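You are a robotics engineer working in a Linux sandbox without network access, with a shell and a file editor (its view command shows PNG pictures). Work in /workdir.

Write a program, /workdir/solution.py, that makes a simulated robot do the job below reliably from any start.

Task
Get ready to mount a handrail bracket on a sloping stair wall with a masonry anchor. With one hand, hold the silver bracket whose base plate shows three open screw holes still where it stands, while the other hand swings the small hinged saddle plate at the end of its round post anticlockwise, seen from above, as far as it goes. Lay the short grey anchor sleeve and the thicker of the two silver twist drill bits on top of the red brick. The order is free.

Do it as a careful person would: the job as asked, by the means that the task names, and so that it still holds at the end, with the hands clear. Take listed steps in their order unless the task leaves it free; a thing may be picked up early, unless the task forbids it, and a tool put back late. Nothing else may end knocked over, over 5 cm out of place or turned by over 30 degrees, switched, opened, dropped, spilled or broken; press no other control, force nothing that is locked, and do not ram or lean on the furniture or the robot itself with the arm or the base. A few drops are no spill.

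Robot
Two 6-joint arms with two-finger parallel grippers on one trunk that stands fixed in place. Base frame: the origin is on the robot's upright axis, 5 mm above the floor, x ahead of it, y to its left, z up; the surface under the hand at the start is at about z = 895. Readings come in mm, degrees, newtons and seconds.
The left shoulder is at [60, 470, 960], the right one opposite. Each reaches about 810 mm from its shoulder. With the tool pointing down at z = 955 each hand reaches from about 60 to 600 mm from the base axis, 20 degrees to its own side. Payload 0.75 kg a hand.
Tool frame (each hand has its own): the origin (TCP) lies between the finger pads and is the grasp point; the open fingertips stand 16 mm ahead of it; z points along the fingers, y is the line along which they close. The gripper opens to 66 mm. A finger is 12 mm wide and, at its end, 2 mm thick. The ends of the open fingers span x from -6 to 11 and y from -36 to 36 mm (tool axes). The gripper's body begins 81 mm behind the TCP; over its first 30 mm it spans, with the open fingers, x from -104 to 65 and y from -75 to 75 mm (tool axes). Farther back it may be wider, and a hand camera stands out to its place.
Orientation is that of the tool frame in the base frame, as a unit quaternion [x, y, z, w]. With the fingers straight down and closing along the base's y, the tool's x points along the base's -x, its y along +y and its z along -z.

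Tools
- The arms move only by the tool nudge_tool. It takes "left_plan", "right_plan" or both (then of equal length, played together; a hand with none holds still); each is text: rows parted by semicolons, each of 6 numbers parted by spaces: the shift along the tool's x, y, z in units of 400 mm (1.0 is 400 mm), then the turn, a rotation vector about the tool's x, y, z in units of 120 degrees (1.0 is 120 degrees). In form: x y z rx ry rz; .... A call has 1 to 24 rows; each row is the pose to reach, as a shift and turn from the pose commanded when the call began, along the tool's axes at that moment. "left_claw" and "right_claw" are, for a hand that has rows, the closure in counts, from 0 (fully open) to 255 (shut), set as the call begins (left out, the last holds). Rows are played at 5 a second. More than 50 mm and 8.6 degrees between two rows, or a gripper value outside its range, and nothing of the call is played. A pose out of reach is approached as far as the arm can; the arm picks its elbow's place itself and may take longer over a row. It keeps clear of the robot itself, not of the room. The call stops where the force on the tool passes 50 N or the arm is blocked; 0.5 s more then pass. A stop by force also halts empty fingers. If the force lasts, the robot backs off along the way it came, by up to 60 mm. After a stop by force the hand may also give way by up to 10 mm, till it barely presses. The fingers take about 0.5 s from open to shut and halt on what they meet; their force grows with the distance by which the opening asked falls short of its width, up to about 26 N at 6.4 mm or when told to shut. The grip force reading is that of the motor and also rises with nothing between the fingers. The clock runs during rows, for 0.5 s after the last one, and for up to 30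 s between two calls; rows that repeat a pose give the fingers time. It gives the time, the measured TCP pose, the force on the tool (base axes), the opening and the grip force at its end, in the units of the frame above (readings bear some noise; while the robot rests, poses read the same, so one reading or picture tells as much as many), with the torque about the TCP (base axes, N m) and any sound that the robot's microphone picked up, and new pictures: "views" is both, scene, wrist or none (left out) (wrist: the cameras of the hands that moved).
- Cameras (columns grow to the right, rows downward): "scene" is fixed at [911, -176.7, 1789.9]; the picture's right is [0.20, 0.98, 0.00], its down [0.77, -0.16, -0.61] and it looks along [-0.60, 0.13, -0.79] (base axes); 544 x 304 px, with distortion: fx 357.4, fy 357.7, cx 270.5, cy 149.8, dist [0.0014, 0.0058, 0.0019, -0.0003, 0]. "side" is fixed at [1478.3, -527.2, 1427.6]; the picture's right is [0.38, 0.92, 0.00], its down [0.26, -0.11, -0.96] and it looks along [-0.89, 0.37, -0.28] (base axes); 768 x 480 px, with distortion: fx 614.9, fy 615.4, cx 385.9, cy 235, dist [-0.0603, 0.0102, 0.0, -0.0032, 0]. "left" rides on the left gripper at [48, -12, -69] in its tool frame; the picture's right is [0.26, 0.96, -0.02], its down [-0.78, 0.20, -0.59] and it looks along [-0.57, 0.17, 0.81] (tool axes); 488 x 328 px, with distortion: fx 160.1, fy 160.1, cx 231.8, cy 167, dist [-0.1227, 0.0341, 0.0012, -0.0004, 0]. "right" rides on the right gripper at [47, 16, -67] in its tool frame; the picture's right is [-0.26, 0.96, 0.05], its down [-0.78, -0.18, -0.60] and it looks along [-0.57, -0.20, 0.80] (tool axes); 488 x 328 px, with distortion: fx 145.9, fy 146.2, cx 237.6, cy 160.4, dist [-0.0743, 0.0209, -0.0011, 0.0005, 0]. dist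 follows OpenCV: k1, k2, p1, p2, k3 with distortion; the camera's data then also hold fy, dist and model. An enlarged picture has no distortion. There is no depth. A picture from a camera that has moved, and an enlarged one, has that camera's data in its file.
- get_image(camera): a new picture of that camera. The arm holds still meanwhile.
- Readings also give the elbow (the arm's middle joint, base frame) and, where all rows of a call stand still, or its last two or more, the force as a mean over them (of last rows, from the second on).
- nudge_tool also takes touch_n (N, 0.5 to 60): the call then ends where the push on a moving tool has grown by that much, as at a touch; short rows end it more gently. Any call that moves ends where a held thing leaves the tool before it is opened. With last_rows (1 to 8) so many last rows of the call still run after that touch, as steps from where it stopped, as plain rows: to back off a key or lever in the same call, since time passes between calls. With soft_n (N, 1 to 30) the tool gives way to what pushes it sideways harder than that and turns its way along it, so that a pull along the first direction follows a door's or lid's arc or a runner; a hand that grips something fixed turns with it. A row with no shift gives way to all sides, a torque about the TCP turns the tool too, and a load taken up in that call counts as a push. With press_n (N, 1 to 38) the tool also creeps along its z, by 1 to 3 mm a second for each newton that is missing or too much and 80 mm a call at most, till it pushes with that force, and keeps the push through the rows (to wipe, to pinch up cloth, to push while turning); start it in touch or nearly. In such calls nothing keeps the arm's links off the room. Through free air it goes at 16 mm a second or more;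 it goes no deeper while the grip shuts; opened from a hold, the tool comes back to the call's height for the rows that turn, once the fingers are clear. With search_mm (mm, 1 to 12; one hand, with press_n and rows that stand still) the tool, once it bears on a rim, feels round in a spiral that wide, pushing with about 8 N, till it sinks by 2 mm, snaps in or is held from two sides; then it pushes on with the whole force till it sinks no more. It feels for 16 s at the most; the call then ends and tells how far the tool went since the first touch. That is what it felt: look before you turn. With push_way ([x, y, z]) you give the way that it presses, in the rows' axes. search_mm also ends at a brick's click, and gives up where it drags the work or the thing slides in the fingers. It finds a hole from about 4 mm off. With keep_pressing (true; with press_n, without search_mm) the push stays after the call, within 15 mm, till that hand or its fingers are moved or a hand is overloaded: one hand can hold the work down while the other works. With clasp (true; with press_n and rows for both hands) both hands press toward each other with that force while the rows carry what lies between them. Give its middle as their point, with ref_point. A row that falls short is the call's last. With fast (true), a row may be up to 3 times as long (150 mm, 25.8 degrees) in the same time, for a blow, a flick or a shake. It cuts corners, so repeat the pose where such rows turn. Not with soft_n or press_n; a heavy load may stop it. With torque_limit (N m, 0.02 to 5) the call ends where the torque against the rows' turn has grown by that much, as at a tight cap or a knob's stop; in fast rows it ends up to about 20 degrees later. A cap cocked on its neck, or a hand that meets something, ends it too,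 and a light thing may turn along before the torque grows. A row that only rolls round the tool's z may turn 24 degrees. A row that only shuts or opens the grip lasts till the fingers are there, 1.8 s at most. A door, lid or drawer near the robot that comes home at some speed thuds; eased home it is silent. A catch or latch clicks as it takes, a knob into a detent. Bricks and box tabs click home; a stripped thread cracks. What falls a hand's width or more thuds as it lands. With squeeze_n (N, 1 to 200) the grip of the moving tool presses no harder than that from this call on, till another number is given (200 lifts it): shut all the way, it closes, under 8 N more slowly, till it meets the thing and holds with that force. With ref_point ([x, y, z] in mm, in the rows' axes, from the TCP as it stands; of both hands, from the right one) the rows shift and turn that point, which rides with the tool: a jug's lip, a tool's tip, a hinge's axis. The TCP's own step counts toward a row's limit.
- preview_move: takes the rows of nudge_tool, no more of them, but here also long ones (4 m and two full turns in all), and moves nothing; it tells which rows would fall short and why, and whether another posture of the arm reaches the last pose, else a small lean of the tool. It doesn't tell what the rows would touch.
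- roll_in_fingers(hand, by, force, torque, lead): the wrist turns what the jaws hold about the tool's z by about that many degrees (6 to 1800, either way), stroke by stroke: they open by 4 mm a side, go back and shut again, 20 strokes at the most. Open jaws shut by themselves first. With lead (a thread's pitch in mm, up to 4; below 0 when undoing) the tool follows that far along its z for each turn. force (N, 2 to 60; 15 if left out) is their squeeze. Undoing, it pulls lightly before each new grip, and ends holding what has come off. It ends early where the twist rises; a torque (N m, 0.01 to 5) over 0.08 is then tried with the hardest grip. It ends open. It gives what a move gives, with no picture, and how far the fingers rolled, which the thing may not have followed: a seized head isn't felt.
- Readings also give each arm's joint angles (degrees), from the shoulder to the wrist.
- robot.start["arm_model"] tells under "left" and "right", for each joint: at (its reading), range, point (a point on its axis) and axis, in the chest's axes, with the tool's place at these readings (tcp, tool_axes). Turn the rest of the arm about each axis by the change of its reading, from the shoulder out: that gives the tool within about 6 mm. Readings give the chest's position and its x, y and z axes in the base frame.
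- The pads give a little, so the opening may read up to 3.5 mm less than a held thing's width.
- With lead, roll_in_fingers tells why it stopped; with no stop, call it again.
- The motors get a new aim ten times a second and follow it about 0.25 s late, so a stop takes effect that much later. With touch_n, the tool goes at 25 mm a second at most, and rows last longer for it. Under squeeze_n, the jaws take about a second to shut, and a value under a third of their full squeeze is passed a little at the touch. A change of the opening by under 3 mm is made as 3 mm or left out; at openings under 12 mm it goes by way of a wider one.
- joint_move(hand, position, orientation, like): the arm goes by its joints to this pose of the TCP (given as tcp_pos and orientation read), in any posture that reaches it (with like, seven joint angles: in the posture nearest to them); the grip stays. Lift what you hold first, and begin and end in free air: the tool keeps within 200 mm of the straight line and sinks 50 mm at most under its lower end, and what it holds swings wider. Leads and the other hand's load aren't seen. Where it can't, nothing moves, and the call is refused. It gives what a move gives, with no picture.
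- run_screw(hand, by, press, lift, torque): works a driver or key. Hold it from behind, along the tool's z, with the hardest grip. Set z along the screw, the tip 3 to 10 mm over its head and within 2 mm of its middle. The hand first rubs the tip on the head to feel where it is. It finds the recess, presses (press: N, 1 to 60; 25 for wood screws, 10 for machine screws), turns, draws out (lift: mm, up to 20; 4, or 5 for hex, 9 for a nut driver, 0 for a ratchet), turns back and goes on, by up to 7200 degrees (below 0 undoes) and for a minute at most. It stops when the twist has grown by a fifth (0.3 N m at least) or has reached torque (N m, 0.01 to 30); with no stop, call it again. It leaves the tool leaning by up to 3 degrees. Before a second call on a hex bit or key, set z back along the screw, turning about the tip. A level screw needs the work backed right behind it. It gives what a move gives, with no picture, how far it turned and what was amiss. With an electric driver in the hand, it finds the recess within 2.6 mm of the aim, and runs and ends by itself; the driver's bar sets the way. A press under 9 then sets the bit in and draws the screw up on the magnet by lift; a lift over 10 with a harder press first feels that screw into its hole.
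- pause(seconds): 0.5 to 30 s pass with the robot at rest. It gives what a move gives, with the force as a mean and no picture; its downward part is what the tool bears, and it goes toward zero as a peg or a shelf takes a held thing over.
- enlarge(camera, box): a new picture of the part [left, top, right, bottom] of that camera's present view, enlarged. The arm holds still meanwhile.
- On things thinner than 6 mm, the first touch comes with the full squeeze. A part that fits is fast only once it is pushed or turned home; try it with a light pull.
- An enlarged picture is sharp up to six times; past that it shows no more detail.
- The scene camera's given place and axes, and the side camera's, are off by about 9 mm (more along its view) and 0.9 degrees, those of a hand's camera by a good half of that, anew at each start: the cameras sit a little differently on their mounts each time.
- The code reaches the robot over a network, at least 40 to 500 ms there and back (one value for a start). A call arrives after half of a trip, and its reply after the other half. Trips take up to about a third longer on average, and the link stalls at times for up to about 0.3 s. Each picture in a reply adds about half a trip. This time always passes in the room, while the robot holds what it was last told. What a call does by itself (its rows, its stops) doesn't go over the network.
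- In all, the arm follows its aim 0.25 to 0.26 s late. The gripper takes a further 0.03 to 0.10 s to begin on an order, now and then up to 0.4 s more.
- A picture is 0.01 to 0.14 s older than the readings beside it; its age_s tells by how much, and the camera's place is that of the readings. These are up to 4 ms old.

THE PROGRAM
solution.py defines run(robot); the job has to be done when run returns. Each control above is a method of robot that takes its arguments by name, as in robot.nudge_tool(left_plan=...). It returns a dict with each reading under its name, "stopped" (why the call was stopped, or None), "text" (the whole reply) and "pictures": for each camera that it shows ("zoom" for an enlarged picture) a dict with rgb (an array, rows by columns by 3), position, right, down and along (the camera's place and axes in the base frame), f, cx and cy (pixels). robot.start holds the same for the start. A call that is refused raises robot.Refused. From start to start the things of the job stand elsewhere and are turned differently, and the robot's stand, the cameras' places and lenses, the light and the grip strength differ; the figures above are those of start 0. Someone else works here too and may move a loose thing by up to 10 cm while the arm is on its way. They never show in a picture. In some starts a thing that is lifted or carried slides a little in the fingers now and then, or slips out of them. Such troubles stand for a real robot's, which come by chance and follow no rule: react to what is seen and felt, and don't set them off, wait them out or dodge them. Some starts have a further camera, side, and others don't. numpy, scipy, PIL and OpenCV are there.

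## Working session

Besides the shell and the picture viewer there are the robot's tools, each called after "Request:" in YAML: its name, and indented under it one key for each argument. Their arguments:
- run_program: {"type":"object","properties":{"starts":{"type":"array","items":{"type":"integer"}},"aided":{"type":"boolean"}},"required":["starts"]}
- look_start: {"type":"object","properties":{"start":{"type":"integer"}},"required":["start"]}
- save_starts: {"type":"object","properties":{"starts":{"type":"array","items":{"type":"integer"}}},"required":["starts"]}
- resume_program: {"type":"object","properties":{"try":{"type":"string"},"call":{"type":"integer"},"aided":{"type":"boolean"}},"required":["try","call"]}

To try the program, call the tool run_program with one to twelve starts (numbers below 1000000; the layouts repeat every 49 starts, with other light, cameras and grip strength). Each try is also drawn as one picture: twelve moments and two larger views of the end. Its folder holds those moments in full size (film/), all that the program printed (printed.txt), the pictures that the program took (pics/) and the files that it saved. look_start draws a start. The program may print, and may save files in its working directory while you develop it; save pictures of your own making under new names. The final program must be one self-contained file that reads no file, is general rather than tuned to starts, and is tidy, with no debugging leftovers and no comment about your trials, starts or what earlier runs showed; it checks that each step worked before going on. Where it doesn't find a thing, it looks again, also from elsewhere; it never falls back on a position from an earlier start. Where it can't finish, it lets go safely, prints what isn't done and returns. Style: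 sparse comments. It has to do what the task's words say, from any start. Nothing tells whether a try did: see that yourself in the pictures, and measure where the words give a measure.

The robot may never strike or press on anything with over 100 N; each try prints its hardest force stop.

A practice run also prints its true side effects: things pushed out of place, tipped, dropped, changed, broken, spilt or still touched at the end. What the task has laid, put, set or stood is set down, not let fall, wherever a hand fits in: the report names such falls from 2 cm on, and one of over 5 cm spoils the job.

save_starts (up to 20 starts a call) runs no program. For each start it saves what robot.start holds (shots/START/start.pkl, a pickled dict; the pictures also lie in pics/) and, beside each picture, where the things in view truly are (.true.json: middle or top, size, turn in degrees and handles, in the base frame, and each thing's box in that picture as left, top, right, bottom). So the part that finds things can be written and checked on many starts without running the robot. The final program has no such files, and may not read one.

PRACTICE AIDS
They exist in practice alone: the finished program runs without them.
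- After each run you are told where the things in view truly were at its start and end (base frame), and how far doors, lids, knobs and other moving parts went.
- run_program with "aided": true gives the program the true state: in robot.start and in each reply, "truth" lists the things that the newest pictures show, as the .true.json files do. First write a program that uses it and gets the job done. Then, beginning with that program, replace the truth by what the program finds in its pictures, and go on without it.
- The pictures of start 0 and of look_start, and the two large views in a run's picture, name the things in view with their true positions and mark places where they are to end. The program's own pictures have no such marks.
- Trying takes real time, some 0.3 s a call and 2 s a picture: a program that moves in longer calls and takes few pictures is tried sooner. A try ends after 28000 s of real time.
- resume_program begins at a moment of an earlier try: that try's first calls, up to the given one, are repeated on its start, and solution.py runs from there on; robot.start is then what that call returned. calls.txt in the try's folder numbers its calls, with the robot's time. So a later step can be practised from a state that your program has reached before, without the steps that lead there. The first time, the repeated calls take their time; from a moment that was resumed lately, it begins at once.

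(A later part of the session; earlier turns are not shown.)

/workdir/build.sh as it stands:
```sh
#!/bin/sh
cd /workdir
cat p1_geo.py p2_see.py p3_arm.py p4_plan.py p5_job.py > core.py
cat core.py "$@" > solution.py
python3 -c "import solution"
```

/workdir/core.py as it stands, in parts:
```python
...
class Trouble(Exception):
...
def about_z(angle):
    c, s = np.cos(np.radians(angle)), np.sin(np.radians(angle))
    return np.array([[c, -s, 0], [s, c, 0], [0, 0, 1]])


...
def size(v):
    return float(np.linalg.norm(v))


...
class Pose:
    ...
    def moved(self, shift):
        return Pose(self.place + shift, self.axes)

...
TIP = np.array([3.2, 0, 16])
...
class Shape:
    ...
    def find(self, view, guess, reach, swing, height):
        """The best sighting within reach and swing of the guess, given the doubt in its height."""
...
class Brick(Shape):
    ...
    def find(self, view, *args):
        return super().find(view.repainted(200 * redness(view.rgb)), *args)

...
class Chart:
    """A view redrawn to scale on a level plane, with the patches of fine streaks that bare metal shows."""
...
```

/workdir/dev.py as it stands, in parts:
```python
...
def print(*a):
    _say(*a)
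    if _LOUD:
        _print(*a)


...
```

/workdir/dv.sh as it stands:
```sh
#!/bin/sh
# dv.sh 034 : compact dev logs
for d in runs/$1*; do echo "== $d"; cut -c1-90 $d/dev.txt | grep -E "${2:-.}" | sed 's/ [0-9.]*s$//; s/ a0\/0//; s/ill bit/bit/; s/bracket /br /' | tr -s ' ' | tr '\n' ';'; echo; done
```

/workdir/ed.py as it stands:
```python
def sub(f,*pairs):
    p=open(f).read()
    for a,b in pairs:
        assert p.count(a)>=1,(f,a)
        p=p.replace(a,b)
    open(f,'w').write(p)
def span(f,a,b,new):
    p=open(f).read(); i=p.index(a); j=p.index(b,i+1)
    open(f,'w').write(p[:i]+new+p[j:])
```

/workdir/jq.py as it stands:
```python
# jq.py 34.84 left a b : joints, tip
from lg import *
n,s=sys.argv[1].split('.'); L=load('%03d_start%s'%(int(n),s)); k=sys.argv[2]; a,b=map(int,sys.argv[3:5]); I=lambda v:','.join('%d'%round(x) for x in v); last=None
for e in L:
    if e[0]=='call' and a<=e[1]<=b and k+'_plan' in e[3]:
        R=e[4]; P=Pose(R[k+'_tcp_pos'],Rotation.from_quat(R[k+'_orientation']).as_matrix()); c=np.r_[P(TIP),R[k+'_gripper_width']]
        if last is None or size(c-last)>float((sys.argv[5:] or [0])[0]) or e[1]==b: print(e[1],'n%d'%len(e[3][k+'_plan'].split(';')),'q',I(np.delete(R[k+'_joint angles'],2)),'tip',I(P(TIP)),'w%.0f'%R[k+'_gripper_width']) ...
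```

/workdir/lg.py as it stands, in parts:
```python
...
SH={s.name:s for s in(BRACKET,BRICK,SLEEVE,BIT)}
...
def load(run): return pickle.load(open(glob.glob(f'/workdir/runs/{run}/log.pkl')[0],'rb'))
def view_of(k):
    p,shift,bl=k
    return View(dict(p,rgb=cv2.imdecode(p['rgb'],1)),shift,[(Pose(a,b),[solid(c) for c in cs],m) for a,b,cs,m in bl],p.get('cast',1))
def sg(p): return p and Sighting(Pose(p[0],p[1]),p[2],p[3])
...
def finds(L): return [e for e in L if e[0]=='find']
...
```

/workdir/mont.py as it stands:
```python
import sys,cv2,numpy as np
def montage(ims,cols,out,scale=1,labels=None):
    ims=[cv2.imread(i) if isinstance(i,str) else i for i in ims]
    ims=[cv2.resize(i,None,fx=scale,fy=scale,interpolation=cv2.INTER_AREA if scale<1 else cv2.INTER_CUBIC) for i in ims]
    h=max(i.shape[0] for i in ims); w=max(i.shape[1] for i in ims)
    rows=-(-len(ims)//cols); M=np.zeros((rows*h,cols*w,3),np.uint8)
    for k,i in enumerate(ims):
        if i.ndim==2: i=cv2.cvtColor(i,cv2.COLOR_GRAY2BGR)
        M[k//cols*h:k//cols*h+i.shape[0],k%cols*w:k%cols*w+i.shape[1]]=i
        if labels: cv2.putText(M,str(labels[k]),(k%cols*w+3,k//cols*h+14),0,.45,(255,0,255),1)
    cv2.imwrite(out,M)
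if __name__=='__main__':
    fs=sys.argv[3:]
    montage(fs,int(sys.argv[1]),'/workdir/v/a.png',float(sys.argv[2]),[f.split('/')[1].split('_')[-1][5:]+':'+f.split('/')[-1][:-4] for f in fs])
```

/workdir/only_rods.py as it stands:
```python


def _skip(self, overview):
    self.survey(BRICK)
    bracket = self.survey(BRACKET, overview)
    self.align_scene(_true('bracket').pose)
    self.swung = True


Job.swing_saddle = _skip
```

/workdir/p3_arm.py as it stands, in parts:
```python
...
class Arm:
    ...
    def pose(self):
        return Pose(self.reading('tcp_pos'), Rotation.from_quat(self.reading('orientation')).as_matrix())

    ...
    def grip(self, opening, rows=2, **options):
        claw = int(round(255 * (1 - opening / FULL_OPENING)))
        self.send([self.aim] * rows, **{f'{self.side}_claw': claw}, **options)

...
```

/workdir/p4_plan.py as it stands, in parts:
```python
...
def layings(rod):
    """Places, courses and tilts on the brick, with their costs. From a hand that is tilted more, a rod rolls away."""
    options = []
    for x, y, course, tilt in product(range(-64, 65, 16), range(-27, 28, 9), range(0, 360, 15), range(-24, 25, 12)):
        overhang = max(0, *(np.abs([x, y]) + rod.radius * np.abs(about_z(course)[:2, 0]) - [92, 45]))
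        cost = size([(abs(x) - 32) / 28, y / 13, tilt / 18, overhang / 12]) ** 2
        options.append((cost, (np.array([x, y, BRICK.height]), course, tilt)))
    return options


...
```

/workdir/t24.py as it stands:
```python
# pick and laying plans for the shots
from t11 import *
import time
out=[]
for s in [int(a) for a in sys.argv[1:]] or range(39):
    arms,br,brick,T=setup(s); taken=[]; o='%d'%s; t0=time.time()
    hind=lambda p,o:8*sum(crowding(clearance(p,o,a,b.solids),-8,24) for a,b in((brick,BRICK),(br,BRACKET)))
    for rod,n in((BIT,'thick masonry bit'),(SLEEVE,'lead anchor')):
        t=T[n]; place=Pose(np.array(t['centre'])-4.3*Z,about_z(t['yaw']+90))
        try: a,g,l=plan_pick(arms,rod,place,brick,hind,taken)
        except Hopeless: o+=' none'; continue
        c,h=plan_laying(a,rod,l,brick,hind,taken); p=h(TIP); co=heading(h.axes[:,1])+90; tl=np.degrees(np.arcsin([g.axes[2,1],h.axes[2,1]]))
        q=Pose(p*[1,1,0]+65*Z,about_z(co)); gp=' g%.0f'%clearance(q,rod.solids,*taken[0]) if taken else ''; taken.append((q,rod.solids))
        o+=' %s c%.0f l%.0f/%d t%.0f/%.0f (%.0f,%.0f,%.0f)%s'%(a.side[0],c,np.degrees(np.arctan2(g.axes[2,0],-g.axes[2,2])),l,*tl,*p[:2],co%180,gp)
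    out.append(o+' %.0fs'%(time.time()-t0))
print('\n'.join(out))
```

```bash
cd /workdir; python3 rs.py '040*'; python3 rl.py '040*'; ./dv.sh 040 'brick\*|:'
```

```text
104  bit w6.4/33N w7.0/9N w7.0/9N | 8:13 2:5 2:5 2:5 2:5 2:5 2:5 2:5 w7.1/7N
104 chor w7.7/33N w8.3/8N w8.3/9N | 11:11 10:10 10:10 9:8 8:8 8:8 8:8 9:8 w8.4/7N
114  bit w6.5/33N w7.0/8N w7.0/9N | 4:9 1:7 -2:5 -2:5 -2:5 -2:5 -2:5 -2:5 w7.1/7N
114 chor w7.7/33N w8.3/9N w8.3/8N | 2:15 -1:12 -4:9 -4:9 -4:9 -5:8 -6:7 -7:6 w8.5/7N
130  bit w6.4/33N w7.0/8N w7.0/9N | 1:8 2:8 1:7 -1:6 -1:6 -1:6 -1:6 -1:6 w7.0/7N
130 chor w7.7/33N w8.1/8N w8.1/8N | 5:13 3:11 -1:7 -1:7 -1:7 -1:7 -1:7 -1:7 w8.4/7N
160  bit w6.7/20N w7.0/7N w7.0/7N | 9:11 6:9 4:7 4:7 4:7 4:7 4:7 4:7 w7.0/7N
160 chor w7.8/20N w8.3/7N w8.3/7N | 6:10 4:8 3:7 3:7 3:7 3:7 3:7 3:7 w8.3/7N
040 104  bit t-1 l-43 aim*:-48,0,13 read:-50,-5,3 rod:-52,-12,5
040 104 chor t17 l52 aim*:70,-3,9 read:70,0,11 rod:64,2,8 end:63,3,5
040 114  bit t13 l18 aim*:47,-8,9 read:53,1,-2 rod:49,19,5
040 114 chor t3 l50 aim*:-31,-5,14 read:-14,-12,-7 rod:-32,11,6
040 130  bit t1 l-28 aim*:-30,-4,8 read:-35,-3,0 rod:-29,-3,6
040 130 chor t1 l-34 aim*:18,6,8 read:11,6,-1 rod:15,10,7
040 160  bit t-10 l29 aim*:31,-5,11 read:35,-2,5 rod:31,2,7 end:34,-3,4
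040 160 chor t13 l-33 aim*:-33,6,9 read:-29,5,4 rod:-31,12,7 end:-29,9,5
== runs/040_start104
103 brick* s0.77 d[ 5 -1 -11] y0;189 brick* s0.80 d[-2 -1 1] y1;
== runs/040_start114
 70 brick* s0.92 d[ -7 4 -10] y4;194 brick* s0.56 d[ -2 16 -21] y4;
== runs/040_start130
 65 brick* s0.94 d[-1 -4 -9] y0;152 brick* s0.85 d[ 1 -6 -9] y0;
== runs/040_start160
 65 brick* s0.96 d[-4 3 -6] y-2;154 brick* s0.63 d[ 2 3 -6] y-1;
```

```bash
cd /workdir && python3 - <<'E'
from ed import *
sub('p4_plan.py',('''        overhang = max(0, *(np.abs([x, y]) + rod.radius * np.abs(about_z(course)[:2, 0]) - [92, 45]))
        cost = size([(abs(x) - 32) / 28, y / 13, tilt / 18, overhang / 12]) ** 2
''','''        span = rod.radius * np.abs(about_z(course)[:2, 0])
        overhang, past_middle = max(0, *(np.abs([x, y]) + span - [92, 45])), max(0, span[0] + 12 - abs(x))
        cost = size([x / 40, y / 13, tilt / 18, overhang / 12, past_middle / 20]) ** 2
'''),('range(-64, 65, 16)','range(-66, 67, 12)'))
E
./build.sh dev.py only_rods.py; python3 t24.py | cut -d' ' -f1,2,4-7,9- | paste - -
```

```text
0 l l18/24 t0/0 (18,0,90) l l-18/-30 t0/0 (-30,0,75) g31 1s	1 l l12/30 t-5/12 (18,0,90) l l36/48 t0/0 (-30,0,90) g39 2s
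2 l l24/30 t0/0 (18,0,105) l l12/24 t0/12 (-30,0,105) g37 2s	3 l l-18/-30 t-5/0 (30,0,60) l l-24/-36 t0/0 (-18,0,60) g33 2s
4 l l18/24 t5/12 (18,0,75) l l36/48 t0/0 (-30,0,75) g37 2s	5 l l18/24 t0/0 (-18,0,90) l l30/30 t0/0 (30,0,75) g31 1s
6 r l-30/-42 t0/0 (-42,0,105) l l36/54 t0/12 (54,9,60) g53 4s	7 l l30/42 t5/0 (6,0,90) l l-24/-36 t0/0 (54,0,75) g31 2s
8 l l18/24 t0/0 (18,0,90) l l-18/-30 t0/0 (-30,0,75) g31 1s	9 l l-18/-42 t-15/12 (-42,-9,60) l l-30/-42 t0/-24 (6,-18,90) g27 3s
10 l l12/30 t-5/12 (18,0,90) l l36/42 t0/0 (-30,0,75) g31 2s	11 l l-18/-30 t0/0 (30,0,60) l l-24/-36 t0/0 (-18,0,60) g33 2s
12 l l-12/-30 t0/0 (6,0,90) l l-24/-36 t0/0 (-42,0,90) g39 2s	13 l l12/30 t-5/12 (18,0,90) l l-30/-42 t0/0 (-30,0,75) g31 2s
14 l l18/24 t0/12 (18,0,105) l l-24/-36 t0/0 (-30,0,90) g29 2s	15 l l18/30 t0/0 (18,0,90) l l-24/-36 t0/0 (-30,0,75) g31 2s
16 l l6/24 t-20/24 (30,0,75) l l36/48 t0/0 (-18,0,60) g29 4s	17 l l-24/-36 t-5/0 (-6,0,90) l l-24/-36 t0/0 (42,0,90) g39 2s
18 l l12/42 t-15/12 (42,0,75) l l36/54 t0/12 (-18,9,75) g51 5s	19 l l18/30 t0/12 (30,0,105) l l-30/-42 t0/0 (-18,0,90) g29 2s
20 l l18/18 t0/0 (-6,0,90) l l6/6 t0/0 (42,0,105) g31 1s	21 l l30/42 t0/0 (-18,0,105) l l-30/-42 t0/0 (30,0,90) g29 2s
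22 l l6/18 t0/12 (30,0,105) l l12/24 t0/12 (-18,0,90) g29 1s	23 l l24/24 t0/0 (-6,0,90) l l12/18 t0/12 (42,0,90) g39 2s
24 l l-18/-30 t-5/0 (-18,0,75) l l-24/-36 t0/0 (30,0,60) g29 2s	25 l l12/24 t-5/12 (-30,0,105) l l-24/-36 t0/0 (30,0,75) g37 2s
26 l l-12/-24 t-5/0 (-6,0,90) l l-18/-30 t0/0 (42,0,75) g31 2s	27 l l12/36 t-15/12 (42,0,75) l l36/54 t0/12 (-18,0,75) g49 5s
28 l l24/30 t0/0 (18,0,90) l l-24/-36 t0/0 (-30,0,75) g31 2s	29 l l18/36 t0/0 (18,0,90) l l-30/-42 t0/0 (-30,0,75) g31 2s
30 l l24/36 t5/0 (18,0,105) l l-18/-36 t0/0 (-30,0,90) g29 2s	31 l l-18/-36 t0/0 (30,0,60) l l-30/-42 t0/0 (-18,9,60) g37 2s
32 r l-12/-30 t5/0 (-30,0,120) r l-6/-36 t5/0 (18,9,120) g37 4s	33 l l-30/-36 t0/0 (-6,0,90) l l-24/-36 t0/0 (42,0,90) g39 2s
34 l l6/18 t0/12 (-18,0,105) l l12/24 t0/12 (30,0,105) g37 1s	35 l l6/18 t0/12 (6,0,90) l l12/18 t0/0 (42,0,90) g27 2s
36 l l-18/-30 t0/0 (18,0,75) l l-24/-36 t0/0 (-30,0,75) g37 2s	37 l l-12/-18 t0/0 (-6,0,90) l l6/18 t0/12 (42,0,105) g31 2s
38 r l-6/-12 t0/0 (6,0,90) r l-6/-12 t0/0 (-30,0,90) g27 2s	
```

```bash
cd /workdir && python3 - <<'E'
from ed import *
sub('p4_plan.py',('[92, 45])), max(0, span[0] + 12 - abs(x))','[92, 38])), max(0, span[0] + 4 - abs(x))'),('overhang / 12, past_middle / 20','overhang / 9, past_middle / 15'))
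E
./build.sh dev.py only_rods.py; python3 t24.py | cut -d' ' -f1,4-6,9-12 | paste - - -
```

```text
0 l18/18 t0/12 (30,0,120) l-18/-30 t0/0 (-30,0,75) g30	1 l12/30 t-5/-12 (42,0,30) l36/36 t0/-12 (-18,9,30) g29	2 l24/30 t0/0 (42,0,30) l12/24 t0/-12 (-18,9,30) g29
3 l-18/-30 t-5/0 (42,0,45) l-24/-36 t0/0 (-18,0,45) g34	4 l-12/-24 t-5/0 (42,0,45) l-24/-36 t0/0 (-18,0,45) g34	5 l-12/-18 t0/0 (-30,0,45) l-12/-24 t0/0 (18,-9,45) g31
6 l-30/-42 t0/-12 (-30,0,120) l36/54 t0/12 (54,9,60) g40	7 l30/42 t5/0 (42,0,45) l-24/-36 t0/12 (-18,9,45) g40	8 l18/18 t0/12 (30,0,120) l-18/-30 t0/0 (-30,0,75) g30
9 l-18/-42 t-15/24 (-42,0,45) l-30/-42 t0/24 (-6,-18,45) g29	10 l12/24 t-5/-12 (42,0,15) l36/48 t0/12 (-54,0,75) g33	11 l-18/-30 t0/0 (30,0,60) l-24/-36 t0/0 (-18,0,60) g33
12 l6/24 t0/12 (30,0,120) l-18/-30 t0/0 (-30,0,75) g30	13 l12/30 t-5/-12 (42,0,30) l-24/-36 t0/12 (-18,9,30) g29	14 l18/30 t0/0 (42,0,45) l-18/-30 t0/0 (-18,0,60) g29
15 l18/30 t0/0 (42,0,30) l-18/-30 t0/12 (-18,9,30) g29	16 l-12/-30 t20/0 (42,0,45) l36/48 t0/0 (-18,0,60) g29	17 l-24/-36 t-5/0 (-30,0,60) l-24/-36 t0/0 (18,0,60) g33
18 l12/48 t-15/0 (42,0,30) l36/54 t0/0 (-18,18,60) g27	19 l18/36 t0/0 (42,0,45) l-24/-36 t0/0 (-18,9,60) g34	20 l18/18 t0/0 (30,0,120) l6/6 t0/12 (-18,0,120) g33
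21 l30/36 t0/0 (-30,0,45) l-24/-36 t0/12 (18,-9,45) g31	22 l-12/-24 t0/0 (30,0,60) l12/24 t0/12 (-18,9,90) g27	23 l24/24 t0/0 (-30,0,120) l12/18 t0/12 (30,0,105) g36
24 l-18/-30 t-5/0 (-30,0,45) l-24/-36 t0/0 (30,0,60) g29	25 l12/24 t-5/-12 (-42,0,30) l-18/-30 t0/12 (18,-9,30) g29	26 l-12/-24 t-5/0 (-30,0,45) l-18/-30 t0/0 (30,0,45) g34
27 l12/36 t-15/-12 (42,0,15) l36/54 t0/0 (-30,9,60) g19	28 l24/30 t0/0 (42,0,30) l-18/-30 t0/12 (-18,9,30) g29	29 l18/30 t0/-12 (42,0,30) l-24/-36 t0/12 (-18,9,30) g29
30 l24/30 t5/-12 (30,0,45) l-18/-30 t0/12 (-18,9,45) g31	31 l-18/-30 t0/0 (42,0,45) l-24/-36 t0/0 (-6,9,45) g31	32 l-12/-30 t5/0 (-30,0,135) l-6/-36 t5/0 (18,9,135) g31
33 l-30/-36 t0/0 (-30,0,60) l-24/-36 t0/0 (18,0,60) g33	34 l6/12 t0/12 (-30,0,120) l12/24 t0/12 (30,0,105) g36	35 l6/12 t0/12 (30,0,120) l-18/-30 t0/0 (-30,0,30) g29
36 l-18/-30 t0/0 (30,0,60) l-18/-30 t0/0 (-18,0,60) g33	37 l-12/-18 t0/0 (-30,0,45) l0/-12 t0/12 (18,-9,45) g31	38 l-12/-18 t0/0 (-30,0,60) l18/24 t0/0 (18,0,60) g33
```

```bash
cd /workdir && cat > inject.py <<'E'


_go, _dropped = Arm.go, Counter()


def _go_drop(self, goal, pace=25.0, aloft=False):
    if aloft and self.holds and self.load.thickest < 14:
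        _dropped[self.load.loose] += 1
        if _dropped[self.load.loose] == 2:
            share = 0.15 + 0.5 * (self.pose.place[0] * 7.3 % 1)
            _go(self, self.pose.moved(share * (goal(TIP) - self.pose(TIP))), pace, aloft)
            self.grip(20)
            self.grip(0)
            raise Trouble('injected slip at %s' % self.pose(TIP).round())
    _go(self, goal, pace, aloft)


Arm.go = _go_drop
E
./build.sh dev.py only_rods.py inject.py
```

```text
(no output)
```

Request:
run_program:
  starts: [164,166,167,168]
  aided: true

```text
start 164: the program ran to its end; ended at 543 s after 387 calls; force stops 0; side effects: lead anchor was dropped, not set down; thick masonry bit was let fall 3 cm into its place; picture: runs/041_start164/film.png
truly, at the start (base frame, mm): bare handrail bracket middle [446.0, 49.0, 944.0], turned -175.0 degrees; bracket saddle middle [452.0, -17.0, 973.0], turned to -0.0 degrees (shut -40.0, open 40.0); lead anchor middle [503.0, 207.0, 911.0], turned -120.0 degrees; brick middle [635.0, 214.0, 939.0], turned -106.0 degrees; thick masonry bit middle [530.0, 180.0, 911.0], turned -36.0 degrees; pointed pan-head screw middle [500.0, 253.0, 911.0], turned 22.0 degrees; concrete screw middle [550.0, -106.0, 911.0], turned -75.0 degrees; concrete screw middle [550.0, -115.0, 911.0], turned -70.0 degrees; concrete screw middle [549.0, -125.0, 911.0], turned -66.0 degrees; machine screw middle [557.0, -4.0, 910.0], turned 61.0 degrees; machine screw middle [566.0, 19.0, 910.0], turned 79.0 degrees; thin masonry bit middle [546.0, -227.0, 909.0], turned -67.0 degrees; drill speed slider middle [442.0, -436.0, 1150.0], slid to 0.0 (shut 0.0, open 12.0); hammer drill middle [449.0, -438.0, 1047.0], turned 77.0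 degrees; drill direction switch middle [464.0, -442.0, 1087.0], slid to -0.0 (shut -5.0, open 5.0); drill trigger middle [481.0, -446.0, 1069.0], slid to -0.0 (shut 0.0, open 8.0)
truly, at the end (base frame, mm): bare handrail bracket middle [446.0, 49.0, 944.0], turned -175.0 degrees; bracket saddle middle [452.0, -17.0, 973.0], turned to -0.0 degrees (shut -40.0, open 40.0); lead anchor middle [550.0, 203.0, 912.0], turned -125.0 degrees; brick middle [635.0, 214.0, 939.0], turned -106.0 degrees; thick masonry bit middle [599.0, 221.0, 976.0], turned -39.0 degrees; drill speed slider middle [442.0, -436.0, 1150.0], slid to 0.0 (shut 0.0, open 12.0); hammer drill middle [449.0, -438.0, 1047.0], turned 77.0 degrees; drill direction switch middle [464.0, -442.0, 1087.0], slid to -0.0 (shut -5.0, open 5.0); drill trigger middle [481.0, -446.0, 1069.0], slid to -0.0 (shut 0.0, open 8.0); drill mode collar middle [505.0, -451.0, 1117.0], turned to 45.0 degrees (shut 0.0, open 90.0); drill chuck middle [537.0, -459.0, 1117.0], turned to 0.0 degrees (shut 0.0, open 150.0); battery pack middle [471.0, -443.0, 931.0], turned 77.0 degrees; pointed pan-head screw middle [502.0, 256.0, 911.0], turned 24.0 degrees; pack release button middle [528.0, -457.0, 926.0], turned to -0.0 degrees (shut 0.0, open 12.0); thin masonry bit middle [546.0, -227.0, 909.0], turned -67.0 degrees; safety goggles middle [402.0, -635.0, 941.0], turned 102.0 degrees
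truly, parts that move: bracket saddle turns from -40 (shut) to 40 (open) degrees: -0 at the start, -0 to -0 on the way, -0 at the end; drill speed slider slides from 0 (shut) to 12 (open) mm: 0 at the start, 0 to 0 on the way, 0 at the end; drill direction switch slides from -5 (shut) to 5 (open) mm: -0 at the start, -0 to -0 on the way, -0 at the end; drill trigger slides from 0 (shut) to 8 (open) mm: -0 at the start, -0 to -0 on the way, -0 at the end; drill mode collar turns from 0 (shut) to 90 (open) degrees: 45 at the start, 45 to 45 on the way, 45 at the end; drill chuck turns from 0 (shut) to 150 (open) degrees: 0 at the start, 0 to 0 on the way, 0 at the end; pack release button turns from 0 (shut) to 12 (open) degrees: -0 at the start, -0 to -0 on the way, -0 at the end
thick drill bit: injected slip at [ 601.  218. 1019.]
anchor sleeve: injected slip at [ 543.  199. 1015.]
anchor sleeve: the left hand does not see the anchor sleeve where it was
anchor sleeve: the left hand does not see the anchor sleeve where it was
anchor sleeve: the left hand does not see the anchor sleeve where it was
anchor sleeve: the left hand does not see the anchor sleeve where it was
anchor sleeve: the left hand does not see the anchor sleeve where it was
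Not done: the anchor sleeve is not on the brick

start 166: the program ran to its end; ended at 380 s after 433 calls; force stops 1, the hardest at 50 N; side effects: none; picture: runs/041_start166/film.png
truly, at the start (base frame, mm): bare handrail bracket middle [374.0, 88.0, 941.0], turned 119.0 degrees; bracket saddle middle [316.0, 56.0, 970.0], turned to -0.0 degrees (shut -40.0, open 40.0); lead anchor middle [465.0, 171.0, 908.0], turned -119.0 degrees; brick middle [620.0, 142.0, 936.0], turned 81.0 degrees; thick masonry bit middle [493.0, 144.0, 908.0], turned -35.0 degrees; drill speed slider middle [418.0, -464.0, 1147.0], slid to 0.0 (shut 0.0, open 12.0); hammer drill middle [425.0, -461.0, 1044.0], turned 115.0 degrees; drill trigger middle [455.0, -447.0, 1066.0], slid to -0.0 (shut 0.0, open 8.0); drill mode collar middle [477.0, -437.0, 1114.0], turned to 45.0 degrees (shut 0.0, open 90.0); drill chuck middle [507.0, -423.0, 1114.0], turned to 0.0 degrees (shut 0.0, open 150.0); pointed pan-head screw middle [462.0, 217.0, 908.0], turned 23.0 degrees; battery pack middle [445.0, -451.0, 929.0], turned 115.0 degrees; pack release button middle [499.0, -427.0, 923.0], turned to -0.0 degrees (shut 0.0, open 12.0); safety goggles middle [382.0, -673.0, 938.0], turned 103.0 degrees; cross-head driver bit middle [592.0, -388.0, 907.0], turned -112.0 degrees; thin masonry bit middle [518.0, -263.0, 906.0], turned -65.0 degrees
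truly, at the end (base frame, mm): bare handrail bracket middle [374.0, 88.0, 941.0], turned 119.0 degrees; bracket saddle middle [316.0, 56.0, 970.0], turned to -0.0 degrees (shut -40.0, open 40.0); lead anchor middle [623.0, 106.0, 973.0], turned -136.0 degrees; brick middle [635.0, 130.0, 936.0], turned 78.0 degrees; thick masonry bit middle [640.0, 160.0, 973.0], turned 33.0 degrees; drill speed slider middle [418.0, -464.0, 1147.0], slid to 0.0 (shut 0.0, open 12.0); hammer drill middle [425.0, -461.0, 1044.0], turned 115.0 degrees; drill mode collar middle [477.0, -437.0, 1114.0], turned to 45.0 degrees (shut 0.0, open 90.0); drill trigger middle [455.0, -447.0, 1066.0], slid to -0.0 (shut 0.0, open 8.0); drill chuck middle [507.0, -423.0, 1114.0], turned to 0.0 degrees (shut 0.0, open 150.0); battery pack middle [445.0, -451.0, 929.0], turned 115.0 degrees; pack release button middle [499.0, -427.0, 923.0], turned to -0.0 degrees (shut 0.0, open 12.0); pointed pan-head screw middle [462.0, 217.0, 908.0], turned 23.0 degrees; thin masonry bit middle [518.0, -263.0, 906.0], turned -65.0 degrees; concrete screw middle [519.0, -160.0, 908.0], turned -65.0 degrees; concrete screw middle [520.0, -151.0, 908.0], turned -69.0 degrees
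truly, parts that move: bracket saddle turns from -40 (shut) to 40 (open) degrees: -0 at the start, -0 to -0 on the way, -0 at the end; drill speed slider slides from 0 (shut) to 12 (open) mm: 0 at the start, 0 to 0 on the way, 0 at the end; drill trigger slides from 0 (shut) to 8 (open) mm: -0 at the start, -0 to -0 on the way, -0 at the end; drill mode collar turns from 0 (shut) to 90 (open) degrees: 45 at the start, 45 to 45 on the way, 45 at the end; drill chuck turns from 0 (shut) to 150 (open) degrees: 0 at the start, 0 to 0 on the way, 0 at the end; pack release button turns from 0 (shut) to 12 (open) degrees: -0 at the start, -0 to -0 on the way, -0 at the end; drill direction switch slides from -5 (shut) to 5 (open) mm: -0 at the start, -0 to -0 on the way, -0 at the end
thick drill bit: injected slip at [ 544.  153. 1021.]
thick drill bit: a move fell short: stopped in row 2 (left hand): the force on the tool passed its limit at 50 N (the readings are from after the stop); the commanded pose is now the measured one
anchor sleeve: injected slip at [ 516.  151. 1009.]

start 167: the program ran to its end; ended at 359 s after 389 calls; force stops 0; side effects: none; picture: runs/041_start167/film.png
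truly, at the start (base frame, mm): bare handrail bracket middle [331.0, 144.0, 941.0], turned 153.0 degrees; bracket saddle middle [301.0, 85.0, 970.0], turned to -0.0 degrees (shut -40.0, open 40.0); lead anchor middle [444.0, 215.0, 909.0], turned -111.0 degrees; brick middle [587.0, 317.0, 937.0], turned 108.0 degrees; thick masonry bit middle [476.0, 192.0, 908.0], turned -27.0 degrees; drill speed slider middle [489.0, -410.0, 1147.0], slid to 0.0 (shut 0.0, open 12.0); hammer drill middle [495.0, -413.0, 1045.0], turned 62.0 degrees; drill direction switch middle [509.0, -421.0, 1084.0], slid to -0.0 (shut -5.0, open 5.0); drill trigger middle [525.0, -429.0, 1067.0], slid to -0.0 (shut 0.0, open 8.0); drill mode collar middle [546.0, -441.0, 1114.0], turned to 45.0 degrees (shut 0.0, open 90.0); pointed pan-head screw middle [435.0, 261.0, 908.0], turned 31.0 degrees; drill chuck middle [575.0, -456.0, 1114.0], turned to 0.0 degrees (shut 0.0, open 150.0); battery pack middle [515.0, -424.0, 929.0], turned 62.0 degrees; safety goggles middle [477.0, -632.0, 937.0], turned 111.0 degrees; machine screw middle [536.0, 39.0, 908.0], turned 88.0 degrees; machine screw middle [531.0, 15.0, 908.0], turned 70.0 degrees
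truly, at the end (base frame, mm): bare handrail bracket middle [331.0, 144.0, 941.0], turned 153.0 degrees; bracket saddle middle [301.0, 85.0, 970.0], turned to -0.0 degrees (shut -40.0, open 40.0); lead anchor middle [598.0, 306.0, 974.0], turned -39.0 degrees; brick middle [593.0, 320.0, 937.0], turned 109.0 degrees; thick masonry bit middle [583.0, 351.0, 973.0], turned 139.0 degrees; drill speed slider middle [489.0, -410.0, 1147.0], slid to 0.0 (shut 0.0, open 12.0); hammer drill middle [495.0, -413.0, 1045.0], turned 62.0 degrees; drill direction switch middle [509.0, -421.0, 1084.0], slid to -0.0 (shut -5.0, open 5.0); drill trigger middle [525.0, -429.0, 1067.0], slid to -0.0 (shut 0.0, open 8.0); drill mode collar middle [546.0, -441.0, 1114.0], turned to 45.0 degrees (shut 0.0, open 90.0); drill chuck middle [575.0, -456.0, 1114.0], turned to 0.0 degrees (shut 0.0, open 150.0); pointed pan-head screw middle [435.0, 261.0, 908.0], turned 31.0 degrees; battery pack middle [515.0, -424.0, 929.0], turned 62.0 degrees; thin masonry bit middle [555.0, -207.0, 907.0], turned -58.0 degrees
truly, parts that move: bracket saddle turns from -40 (shut) to 40 (open) degrees: -0 at the start, -0 to -0 on the way, -0 at the end; drill speed slider slides from 0 (shut) to 12 (open) mm: 0 at the start, 0 to 0 on the way, 0 at the end; drill direction switch slides from -5 (shut) to 5 (open) mm: -0 at the start, -0 to -0 on the way, -0 at the end; drill trigger slides from 0 (shut) to 8 (open) mm: -0 at the start, -0 to -0 on the way, -0 at the end; drill mode collar turns from 0 (shut) to 90 (open) degrees: 45 at the start, 45 to 45 on the way, 45 at the end; drill chuck turns from 0 (shut) to 150 (open) degrees: 0 at the start, 0 to 0 on the way, 0 at the end; pack release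 button turns from 0 (shut) to 12 (open) degrees: -0 at the start, -0 to -0 on the way, -0 at the end
thick drill bit: injected slip at [ 545.  293. 1015.]
anchor sleeve: injected slip at [ 530.  260. 1014.]

start 168: the program ran to its end; ended at 423 s after 327 calls; force stops 0; side effects: none; picture: runs/041_start168/film.png
truly, at the start (base frame, mm): bare handrail bracket middle [351.0, 68.0, 933.0], turned 138.0 degrees; bracket saddle middle [306.0, 18.0, 962.0], turned to -0.0 degrees (shut -40.0, open 40.0); lead anchor middle [460.0, 177.0, 901.0], turned -121.0 degrees; brick middle [611.0, 120.0, 929.0], turned -104.0 degrees; thick masonry bit middle [487.0, 149.0, 900.0], turned -37.0 degrees; pointed pan-head screw middle [459.0, 223.0, 900.0], turned 21.0 degrees; machine screw middle [510.0, -35.0, 900.0], turned 60.0 degrees; concrete screw middle [501.0, -138.0, 901.0], turned -76.0 degrees; machine screw middle [520.0, -12.0, 900.0], turned 78.0 degrees; concrete screw middle [502.0, -146.0, 901.0], turned -71.0 degrees; concrete screw middle [500.0, -156.0, 901.0], turned -67.0 degrees; thin masonry bit middle [495.0, -258.0, 899.0], turned -68.0 degrees; drill chuck middle [480.0, -395.0, 1106.0], turned to 0.0 degrees (shut 0.0, open 150.0); bracket cover plate middle [613.0, -139.0, 900.0], turned 2.0 degrees; drill mode collar middle [454.0, -415.0, 1106.0], turned to 45.0 degrees (shut 0.0, open 90.0); drill trigger middle [435.0, -430.0, 1059.0], slid to -0.0 (shut 0.0, open 8.0)
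truly, at the end (base frame, mm): bare handrail bracket middle [351.0, 68.0, 933.0], turned 138.0 degrees; bracket saddle middle [306.0, 18.0, 962.0], turned to -0.0 degrees (shut -40.0, open 40.0); lead anchor middle [607.0, 90.0, 966.0], turned 31.0 degrees; brick middle [610.0, 120.0, 929.0], turned -104.0 degrees; thick masonry bit middle [617.0, 147.0, 965.0], turned -149.0 degrees; drill speed slider middle [404.0, -456.0, 1139.0], slid to 0.0 (shut 0.0, open 12.0); drill mode collar middle [454.0, -415.0, 1106.0], turned to 45.0 degrees (shut 0.0, open 90.0); hammer drill middle [409.0, -451.0, 1037.0], turned 129.0 degrees; drill direction switch middle [421.0, -442.0, 1076.0], slid to -0.0 (shut -5.0, open 5.0); drill chuck middle [480.0, -395.0, 1106.0], turned to 0.0 degrees (shut 0.0, open 150.0); drill trigger middle [435.0, -430.0, 1059.0], slid to -0.0 (shut 0.0, open 8.0); battery pack middle [427.0, -437.0, 921.0], turned 129.0 degrees; pack release button middle [473.0, -400.0, 916.0], turned to -0.0 degrees (shut 0.0, open 12.0); thin masonry bit middle [495.0, -258.0, 899.0], turned -68.0 degrees; pointed pan-head screw middle [459.0, 223.0, 900.0], turned 21.0 degrees; concrete screw middle [500.0, -156.0, 901.0], turned -67.0 degrees
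truly, parts that move: bracket saddle turns from -40 (shut) to 40 (open) degrees: -0 at the start, -0 to -0 on the way, -0 at the end; drill chuck turns from 0 (shut) to 150 (open) degrees: 0 at the start, 0 to 0 on the way, 0 at the end; drill mode collar turns from 0 (shut) to 90 (open) degrees: 45 at the start, 45 to 45 on the way, 45 at the end; drill trigger slides from 0 (shut) to 8 (open) mm: -0 at the start, -0 to -0 on the way, -0 at the end; drill speed slider slides from 0 (shut) to 12 (open) mm: 0 at the start, 0 to 0 on the way, 0 at the end; drill direction switch slides from -5 (shut) to 5 (open) mm: -0 at the start, -0 to -0 on the way, -0 at the end; pack release button turns from 0 (shut) to 12 (open) degrees: -0 at the start, -0 to -0 on the way, -0 at the end
anchor sleeve: injected slip at [ 532.  131. 1004.]
```

```bash
cd /workdir && python3 rl.py '041*'; ./dv.sh 041 'brick\*|:'
```

```text
041 164  bit t-14 l-25 aim:-8,35,47 read:-6,34,48 rod:-3,37,5
041 164 chor
041 166  bit t1 l42 aim*:31,-1,7 read:32,-2,10 rod:29,2,5
041 166 chor t10 l-41 aim*:-26,6,9 read:-20,6,6 rod:-29,10,9 end:-26,7,5
041 167  bit t-0 l27 aim*:28,0,8 read:29,-2,5 rod:32,-2,4
041 167 chor t1 l38 aim*:-19,2,11 read:-18,0,11 rod:-15,1,6
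041 168  bit t-1 l37 aim*:30,2,6 read:28,2,7 rod:28,1,4
041 168 chor t-11 l41 aim*:-27,-4,10 read:-30,-4,10 rod:-31,-3,5
== runs/041_start164
thick drbit: injected slip at [ 601. 218. 1019.];anchor sleeve: injected slip at [ 543. 199. 1015.];anchor sleeve: the left hand does not see the anchor sleeve where it was;anchor sleeve: the left hand does not see the anchor sleeve where it was;anchor sleeve: the left hand does not see the anchor sleeve where it was;anchor sleeve: the left hand does not see the anchor sleeve where it was;anchor sleeve: the left hand does not see the anchor sleeve where it was;Not done: the anchor sleeve is not on the brick;
== runs/041_start166
thick drbit: injected slip at [ 544. 153. 1021.];thick drbit: a move fell short: stopped in row 2 (left hand): the force on the tool pa;247 brick* s0.97 d[0 1 2] y-1;anchor sleeve: injected slip at [ 516. 151. 1009.];394 brick* s0.60 d[ 0 4 -4] y-1;
== runs/041_start167
thick drbit: injected slip at [ 545. 293. 1015.];166 brick* s0.97 d[ 1 2 -3] y-2;anchor sleeve: injected slip at [ 530. 260. 1014.];352 brick* s0.97 d[2 2 0] y-1;
== runs/041_start168
 95 brick* s0.97 d[ 0 -1 1] y1;anchor sleeve: injected slip at [ 532. 131. 1004.];288 brick* s0.82 d[-2 -2 0] y1;
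```

```bash
cd /workdir && ./dv.sh 041_start164 | cut -c 500-; ./dv.sh 041_start166 | cut -c 300-1100; cat pk.py
```

```text
ve s1.00 d[-2 1 0] y-6;anchor sleeve: injected slip at [ 543. 199. 1015.];157 brick s0.87 d[2 3 0] y1;161 bit s1.00 d[2 2 1] y-0;162 brick s0.87 d[2 3 0] y1;166 sleeve s0.00 d[87 14 65] y35;173 sleeve s0.00 d[87 14 65] y35;175 brick s0.87 d[2 3 0] y1;179 sleeve s0.01 d[-120 -144 -1] y62;185 sleeve s0.01 d[-114 -140 -1] y63;192 sleeve s0.77 d[ 6 12 -1] y2;196 sleeve s0.06 d[-9 8 -1] y-3;anchor sleeve: the left hand does not see the anchor sleeve where it was;203 brick s0.87 d[2 3 0] y1;207 bit s1.00 d[2 2 1] y-0;208 brick s0.87 d[2 3 0] y1;212 sleeve s0.00 d[87 14 65] y35;220 sleeve s0.00 d[87 14 65] y35;222 brick s0.87 d[2 3 0] y1;229 sleeve s0.72 d[ 6 13 -1] y3;233 sleeve s0.08 d[-9 9 -1] y-3;anchor sleeve: the left hand does not see the anchor sleeve where it was;241 brick s0.87 d[2 3 0] y1;245 bit s1.00 d[2 2 1] y-0;246 brick s0.87 d[2 3 0] y1;250 sleeve s0.00 d[87 14 65] y35;257 sleeve s0.00 d[87 14 65] y35;259 brick s0.87 d[2 3 0] y1;263 sleeve s0.00 d[-111 -140 -1] y65;269 sleeve s0.00 d[-110 -140 -1] y67;276 sleeve s0.76 d[ 6 12 -1] y2;280 sleeve s0.10 d[-8 8 -1] y-5;anchor sleeve: the left hand does not see the anchor sleeve where it was;287 brick s0.87 d[2 3 0] y1;291 bit s1.00 d[2 2 1] y-0;292 brick s0.87 d[2 3 0] y1;296 sleeve s0.00 d[87 14 65] y35;303 sleeve s0.00 d[87 14 65] y35;305 brick s0.87 d[2 3 0] y1;309 sleeve s0.00 d[-119 -144 -1] y61;315 sleeve s0.00 d[-3 8 -1] y12;322 sleeve s0.80 d[ 7 12 -1] y2;326 sleeve s0.03 d[-9 9 -1] y-5;anchor sleeve: the left hand does not see the anchor sleeve where it was;333 brick s0.87 d[2 3 0] y1;337 bit s1.00 d[2 2 1] y-0;338 brick s0.87 d[2 3 0] y1;342 sleeve s0.00 d[87 14 65] y35;350 sleeve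 s0.00 d[87 14 65] y35;352 brick s0.87 d[2 3 0] y1;359 sleeve s0.72 d[ 7 12 -1] y3;363 sleeve s0.08 d[-9 8 -1] y-3;anchor sleeve: the left hand does not see the anchor sleeve where it was;370 brick s0.87 d[2 3 0] y1;374 bit s1.00 d[2 2 1] y-0;375 brick s0.88 d[2 3 0] y1;379 sleeve s0.00 d[87 14 65] y35;386 sleeve s0.00 d[87 14 65] y35;Not done: the anchor sleeve is not on the brick;

ick s0.93 d[-1 -1 -1] y-1; 87 bit s0.00 d[ 52 -64 64] y-89; 97 bit s0.00 d[ 52 -64 64] y-89; 99 brick s0.93 d[-1 -1 -1] y-1;105 bit s0.00 d[-88 -64 0] y-89;109 bit s0.00 d[-23 -52 0] y-89;119 bit s1.00 d[ -9 -16 0] y-3;125 bit s1.00 d[ 1 -3 0] y-4;133 bit s0.99 d[ 3 -1 0] y-1;thick drbit: a move fell short: stopped in row 2 (left hand): the force on the tool pa;145 brick s0.92 d[ 0 -1 -1] y-1;149 bit s0.00 d[ 65 -73 65] y-89;159 bit s0.00 d[ 65 -73 65] y-89;161 brick s0.92 d[ 0 -1 -1] y-1;171 bit s1.00 d[ -9 -14 0] y-2;177 bit s1.00 d[ 2 -5 0] y-2;181 bit s1.00 d[ 2 -2 0] y-1;185 bit s1.00 d[ 3 -1 0] y-2;212 bit s1.00 d[ 3 -1 6] y-2;246 brick s0.98 d[-1 -1 -1] y-2;247 brick* s0.97 d[0 1 2] y-1;276 brick s0.92 d[-1 -1 -1] y-2;280 bit s1.00 d[-1 -3 0] y-0;281 brick s0.92 d[-1 -1 -1] y-2;285 s
# pk.py cols scale run:call,call ... raw zoom pictures of finds
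from lg import *
ims=[];lab=[]
for a in sys.argv[3:]:
    r,cs=a.split(':'); n,s=r.split('.'); L=load('%03d_start%s'%(int(n),s)); want=[int(c) for c in cs.split(',')]
    for e in finds(L):
        if e[1] in want: 
            im=cv2.imdecode(e[3][0]['rgb'],1)[...,::-1]; k=min(488/im.shape[1],360/im.shape[0]); ims.append(cv2.resize(im,None,fx=k,fy=k)); lab.append('%s:%d'%(r,e[1]))
montage(ims,int(sys.argv[1]),'v/a.png',float(sys.argv[2]),lab)
```

```bash
cd /workdir && python3 pk.py 3 0.8 41.164:185,192,196 41.166:119,125,133; cat t32.py; python3 t32.py '041_start164' 0.7 | head -12; python3 jq.py 41.166 left 126 138
```

```text
# t32.py PATTERN [limit]: re-run rod finds that were near the truth but scored low; prints the weak factors
from lg import *
import core
last=[]; prod=np.prod; meas=Rod.measured; rec=[]
def p(x): last[:]=[x]; return prod(x)
def m(self,c,s,h):
    last[:]=[[1]]; core.np.prod=p; r=meas(self,c,s,h); core.np.prod=prod; rec.append((r,last[0])); return r
Rod.measured=m
N='grain< grain> strength gleam colour shade clutter even light'.split(); lim=float(sys.argv[2]) if sys.argv[2:] else 0.6
for d in sorted(glob.glob('runs/'+sys.argv[1])):
    o=[]
    for e in finds(load(d[5:])):
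        sh=SH[e[2]]
        if sh.bulky or not e[8] or e[7][3]>lim or size((e[7][0]-e[8][0])[:2])>25: continue
        rec.clear(); s=sh.find(view_of(e[3]),sg(e[4]),*e[5])
        if not rec: continue
        r,f=max(rec,key=lambda x:x[0].score); o.append('%d%s %.2f(%s)'%(e[1],e[2][-1],s.score,' '.join(['%s%.1f'%(n,v) for n,v in zip(N,f) if v<.85]+['fit%.1f'%(r.score/max(prod(f),1e-6))]*int(r.score<.85*prod(f)))))
    if o: print(d[5:8],d[14:],*o)
041 164 196e 0.06(fit0.1) 233e 0.08(fit0.1) 280e 0.10(fit0.1) 315e 0.00(strength0.4 clutter0.4 light0.6 fit0.0) 326e 0.03(fit0.0) 363e 0.08(fit0.1)
126 n1 q 20,23,72,21,66,97 tip 545,216,996 w42
127 n5 q 20,28,70,22,63,95 tip 563,204,969 w41
128 n1 q 20,28,70,22,63,94 tip 565,204,969 w42
129 n1 q 20,28,70,22,63,94 tip 565,204,969 w42
130 n1 q 20,28,70,22,63,94 tip 565,204,969 w42
131 n1 q 20,28,70,22,62,94 tip 565,204,968 w43
134 n4 q 21,28,70,21,59,98 tip 573,199,967 w42
135 n4 q 21,28,71,21,57,98 tip 576,197,967 w43
136 n4 q 21,28,71,21,57,98 tip 576,197,968 w42
137 n1 q 21,28,71,21,58,98 tip 576,197,968 w42
138 n1 q 21,28,71,21,58,98 tip 576,198,969 w42
```

View /workdir/v/a.png

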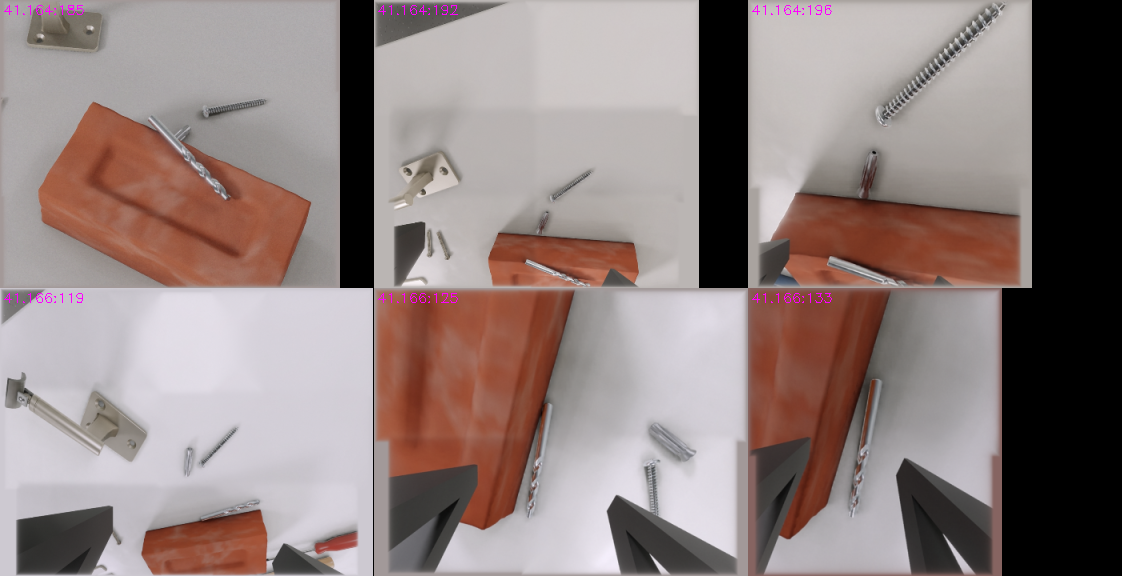

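```bash
cd /workdir && cat > t40.py <<'E'
# t40.py 41.164:196 ... chart, streaks and per-strip factors
from lg import *
import core
ims=[]
def tr(fr,ev,arg):
    if fr.f_code.co_name!='measured': return None
    def loc(fr,ev,arg):
        if ev=='return' and 'score' in fr.f_locals:
            l=fr.f_locals; rec.append((l['score'],'%.2f ex%.2f w%.1f run%.2f look%.2f free%s d%s'%(l['score'],l['excess'],l['band'].sum()*.4,l['runs_on'],l['look'],l['free']*1,(arg.pose.place-true)[:2].round())))
        return loc
    return loc
for a in sys.argv[1:]:
    r,cs=a.split(':'); n,s=r.split('.'); L=load('%03d_start%s'%(int(n),s))
    for e in finds(L):
        if e[1] in map(int,cs.split(',')):
            sh=SH[e[2]]; v=view_of(e[3]); true=e[8][0]; rec=[]
            sys.settrace(tr); sh.find(v,sg(e[4]),*e[5]); sys.settrace(None)
            print(e[1],*[x[1] for x in sorted(rec,reverse=True)[:4]],sep='\n  ')
            c=Chart(v,e[7][0]+sh.middle,50); ims+=[c.rgb.clip(0,255).astype(np.uint8),(np.dstack([c.red,c.streaks[0]*3,c.amid_red]).clip(0,1)*255).astype(np.uint8)]
montage(ims,4,'v/a.png',1,['']*len(ims))
E
python3 t40.py 41.164:192,196
```

```text
192
  0.77 ex0.08 w9.5 run0.01 look1.00 free[1 1] d[ 6. 12.]
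  0.77 ex0.08 w9.4 run0.01 look1.00 free[1 1] d[ 6. 12.]
  0.74 ex0.08 w9.4 run0.01 look1.00 free[1 1] d[ 6. 12.]
  0.66 ex0.10 w10.0 run0.01 look1.00 free[1 1] d[ 6. 12.]
196
  0.06 ex-0.45 w8.0 run0.02 look0.92 free[1 1] d[-9.  8.]
  0.05 ex-0.46 w8.0 run0.04 look0.94 free[1 1] d[-9.  8.]
  0.04 ex-0.48 w8.4 run0.05 look1.00 free[1 1] d[-8.  8.]
  0.04 ex-0.48 w7.7 run0.02 look0.97 free[1 1] d[-9.  8.]
```

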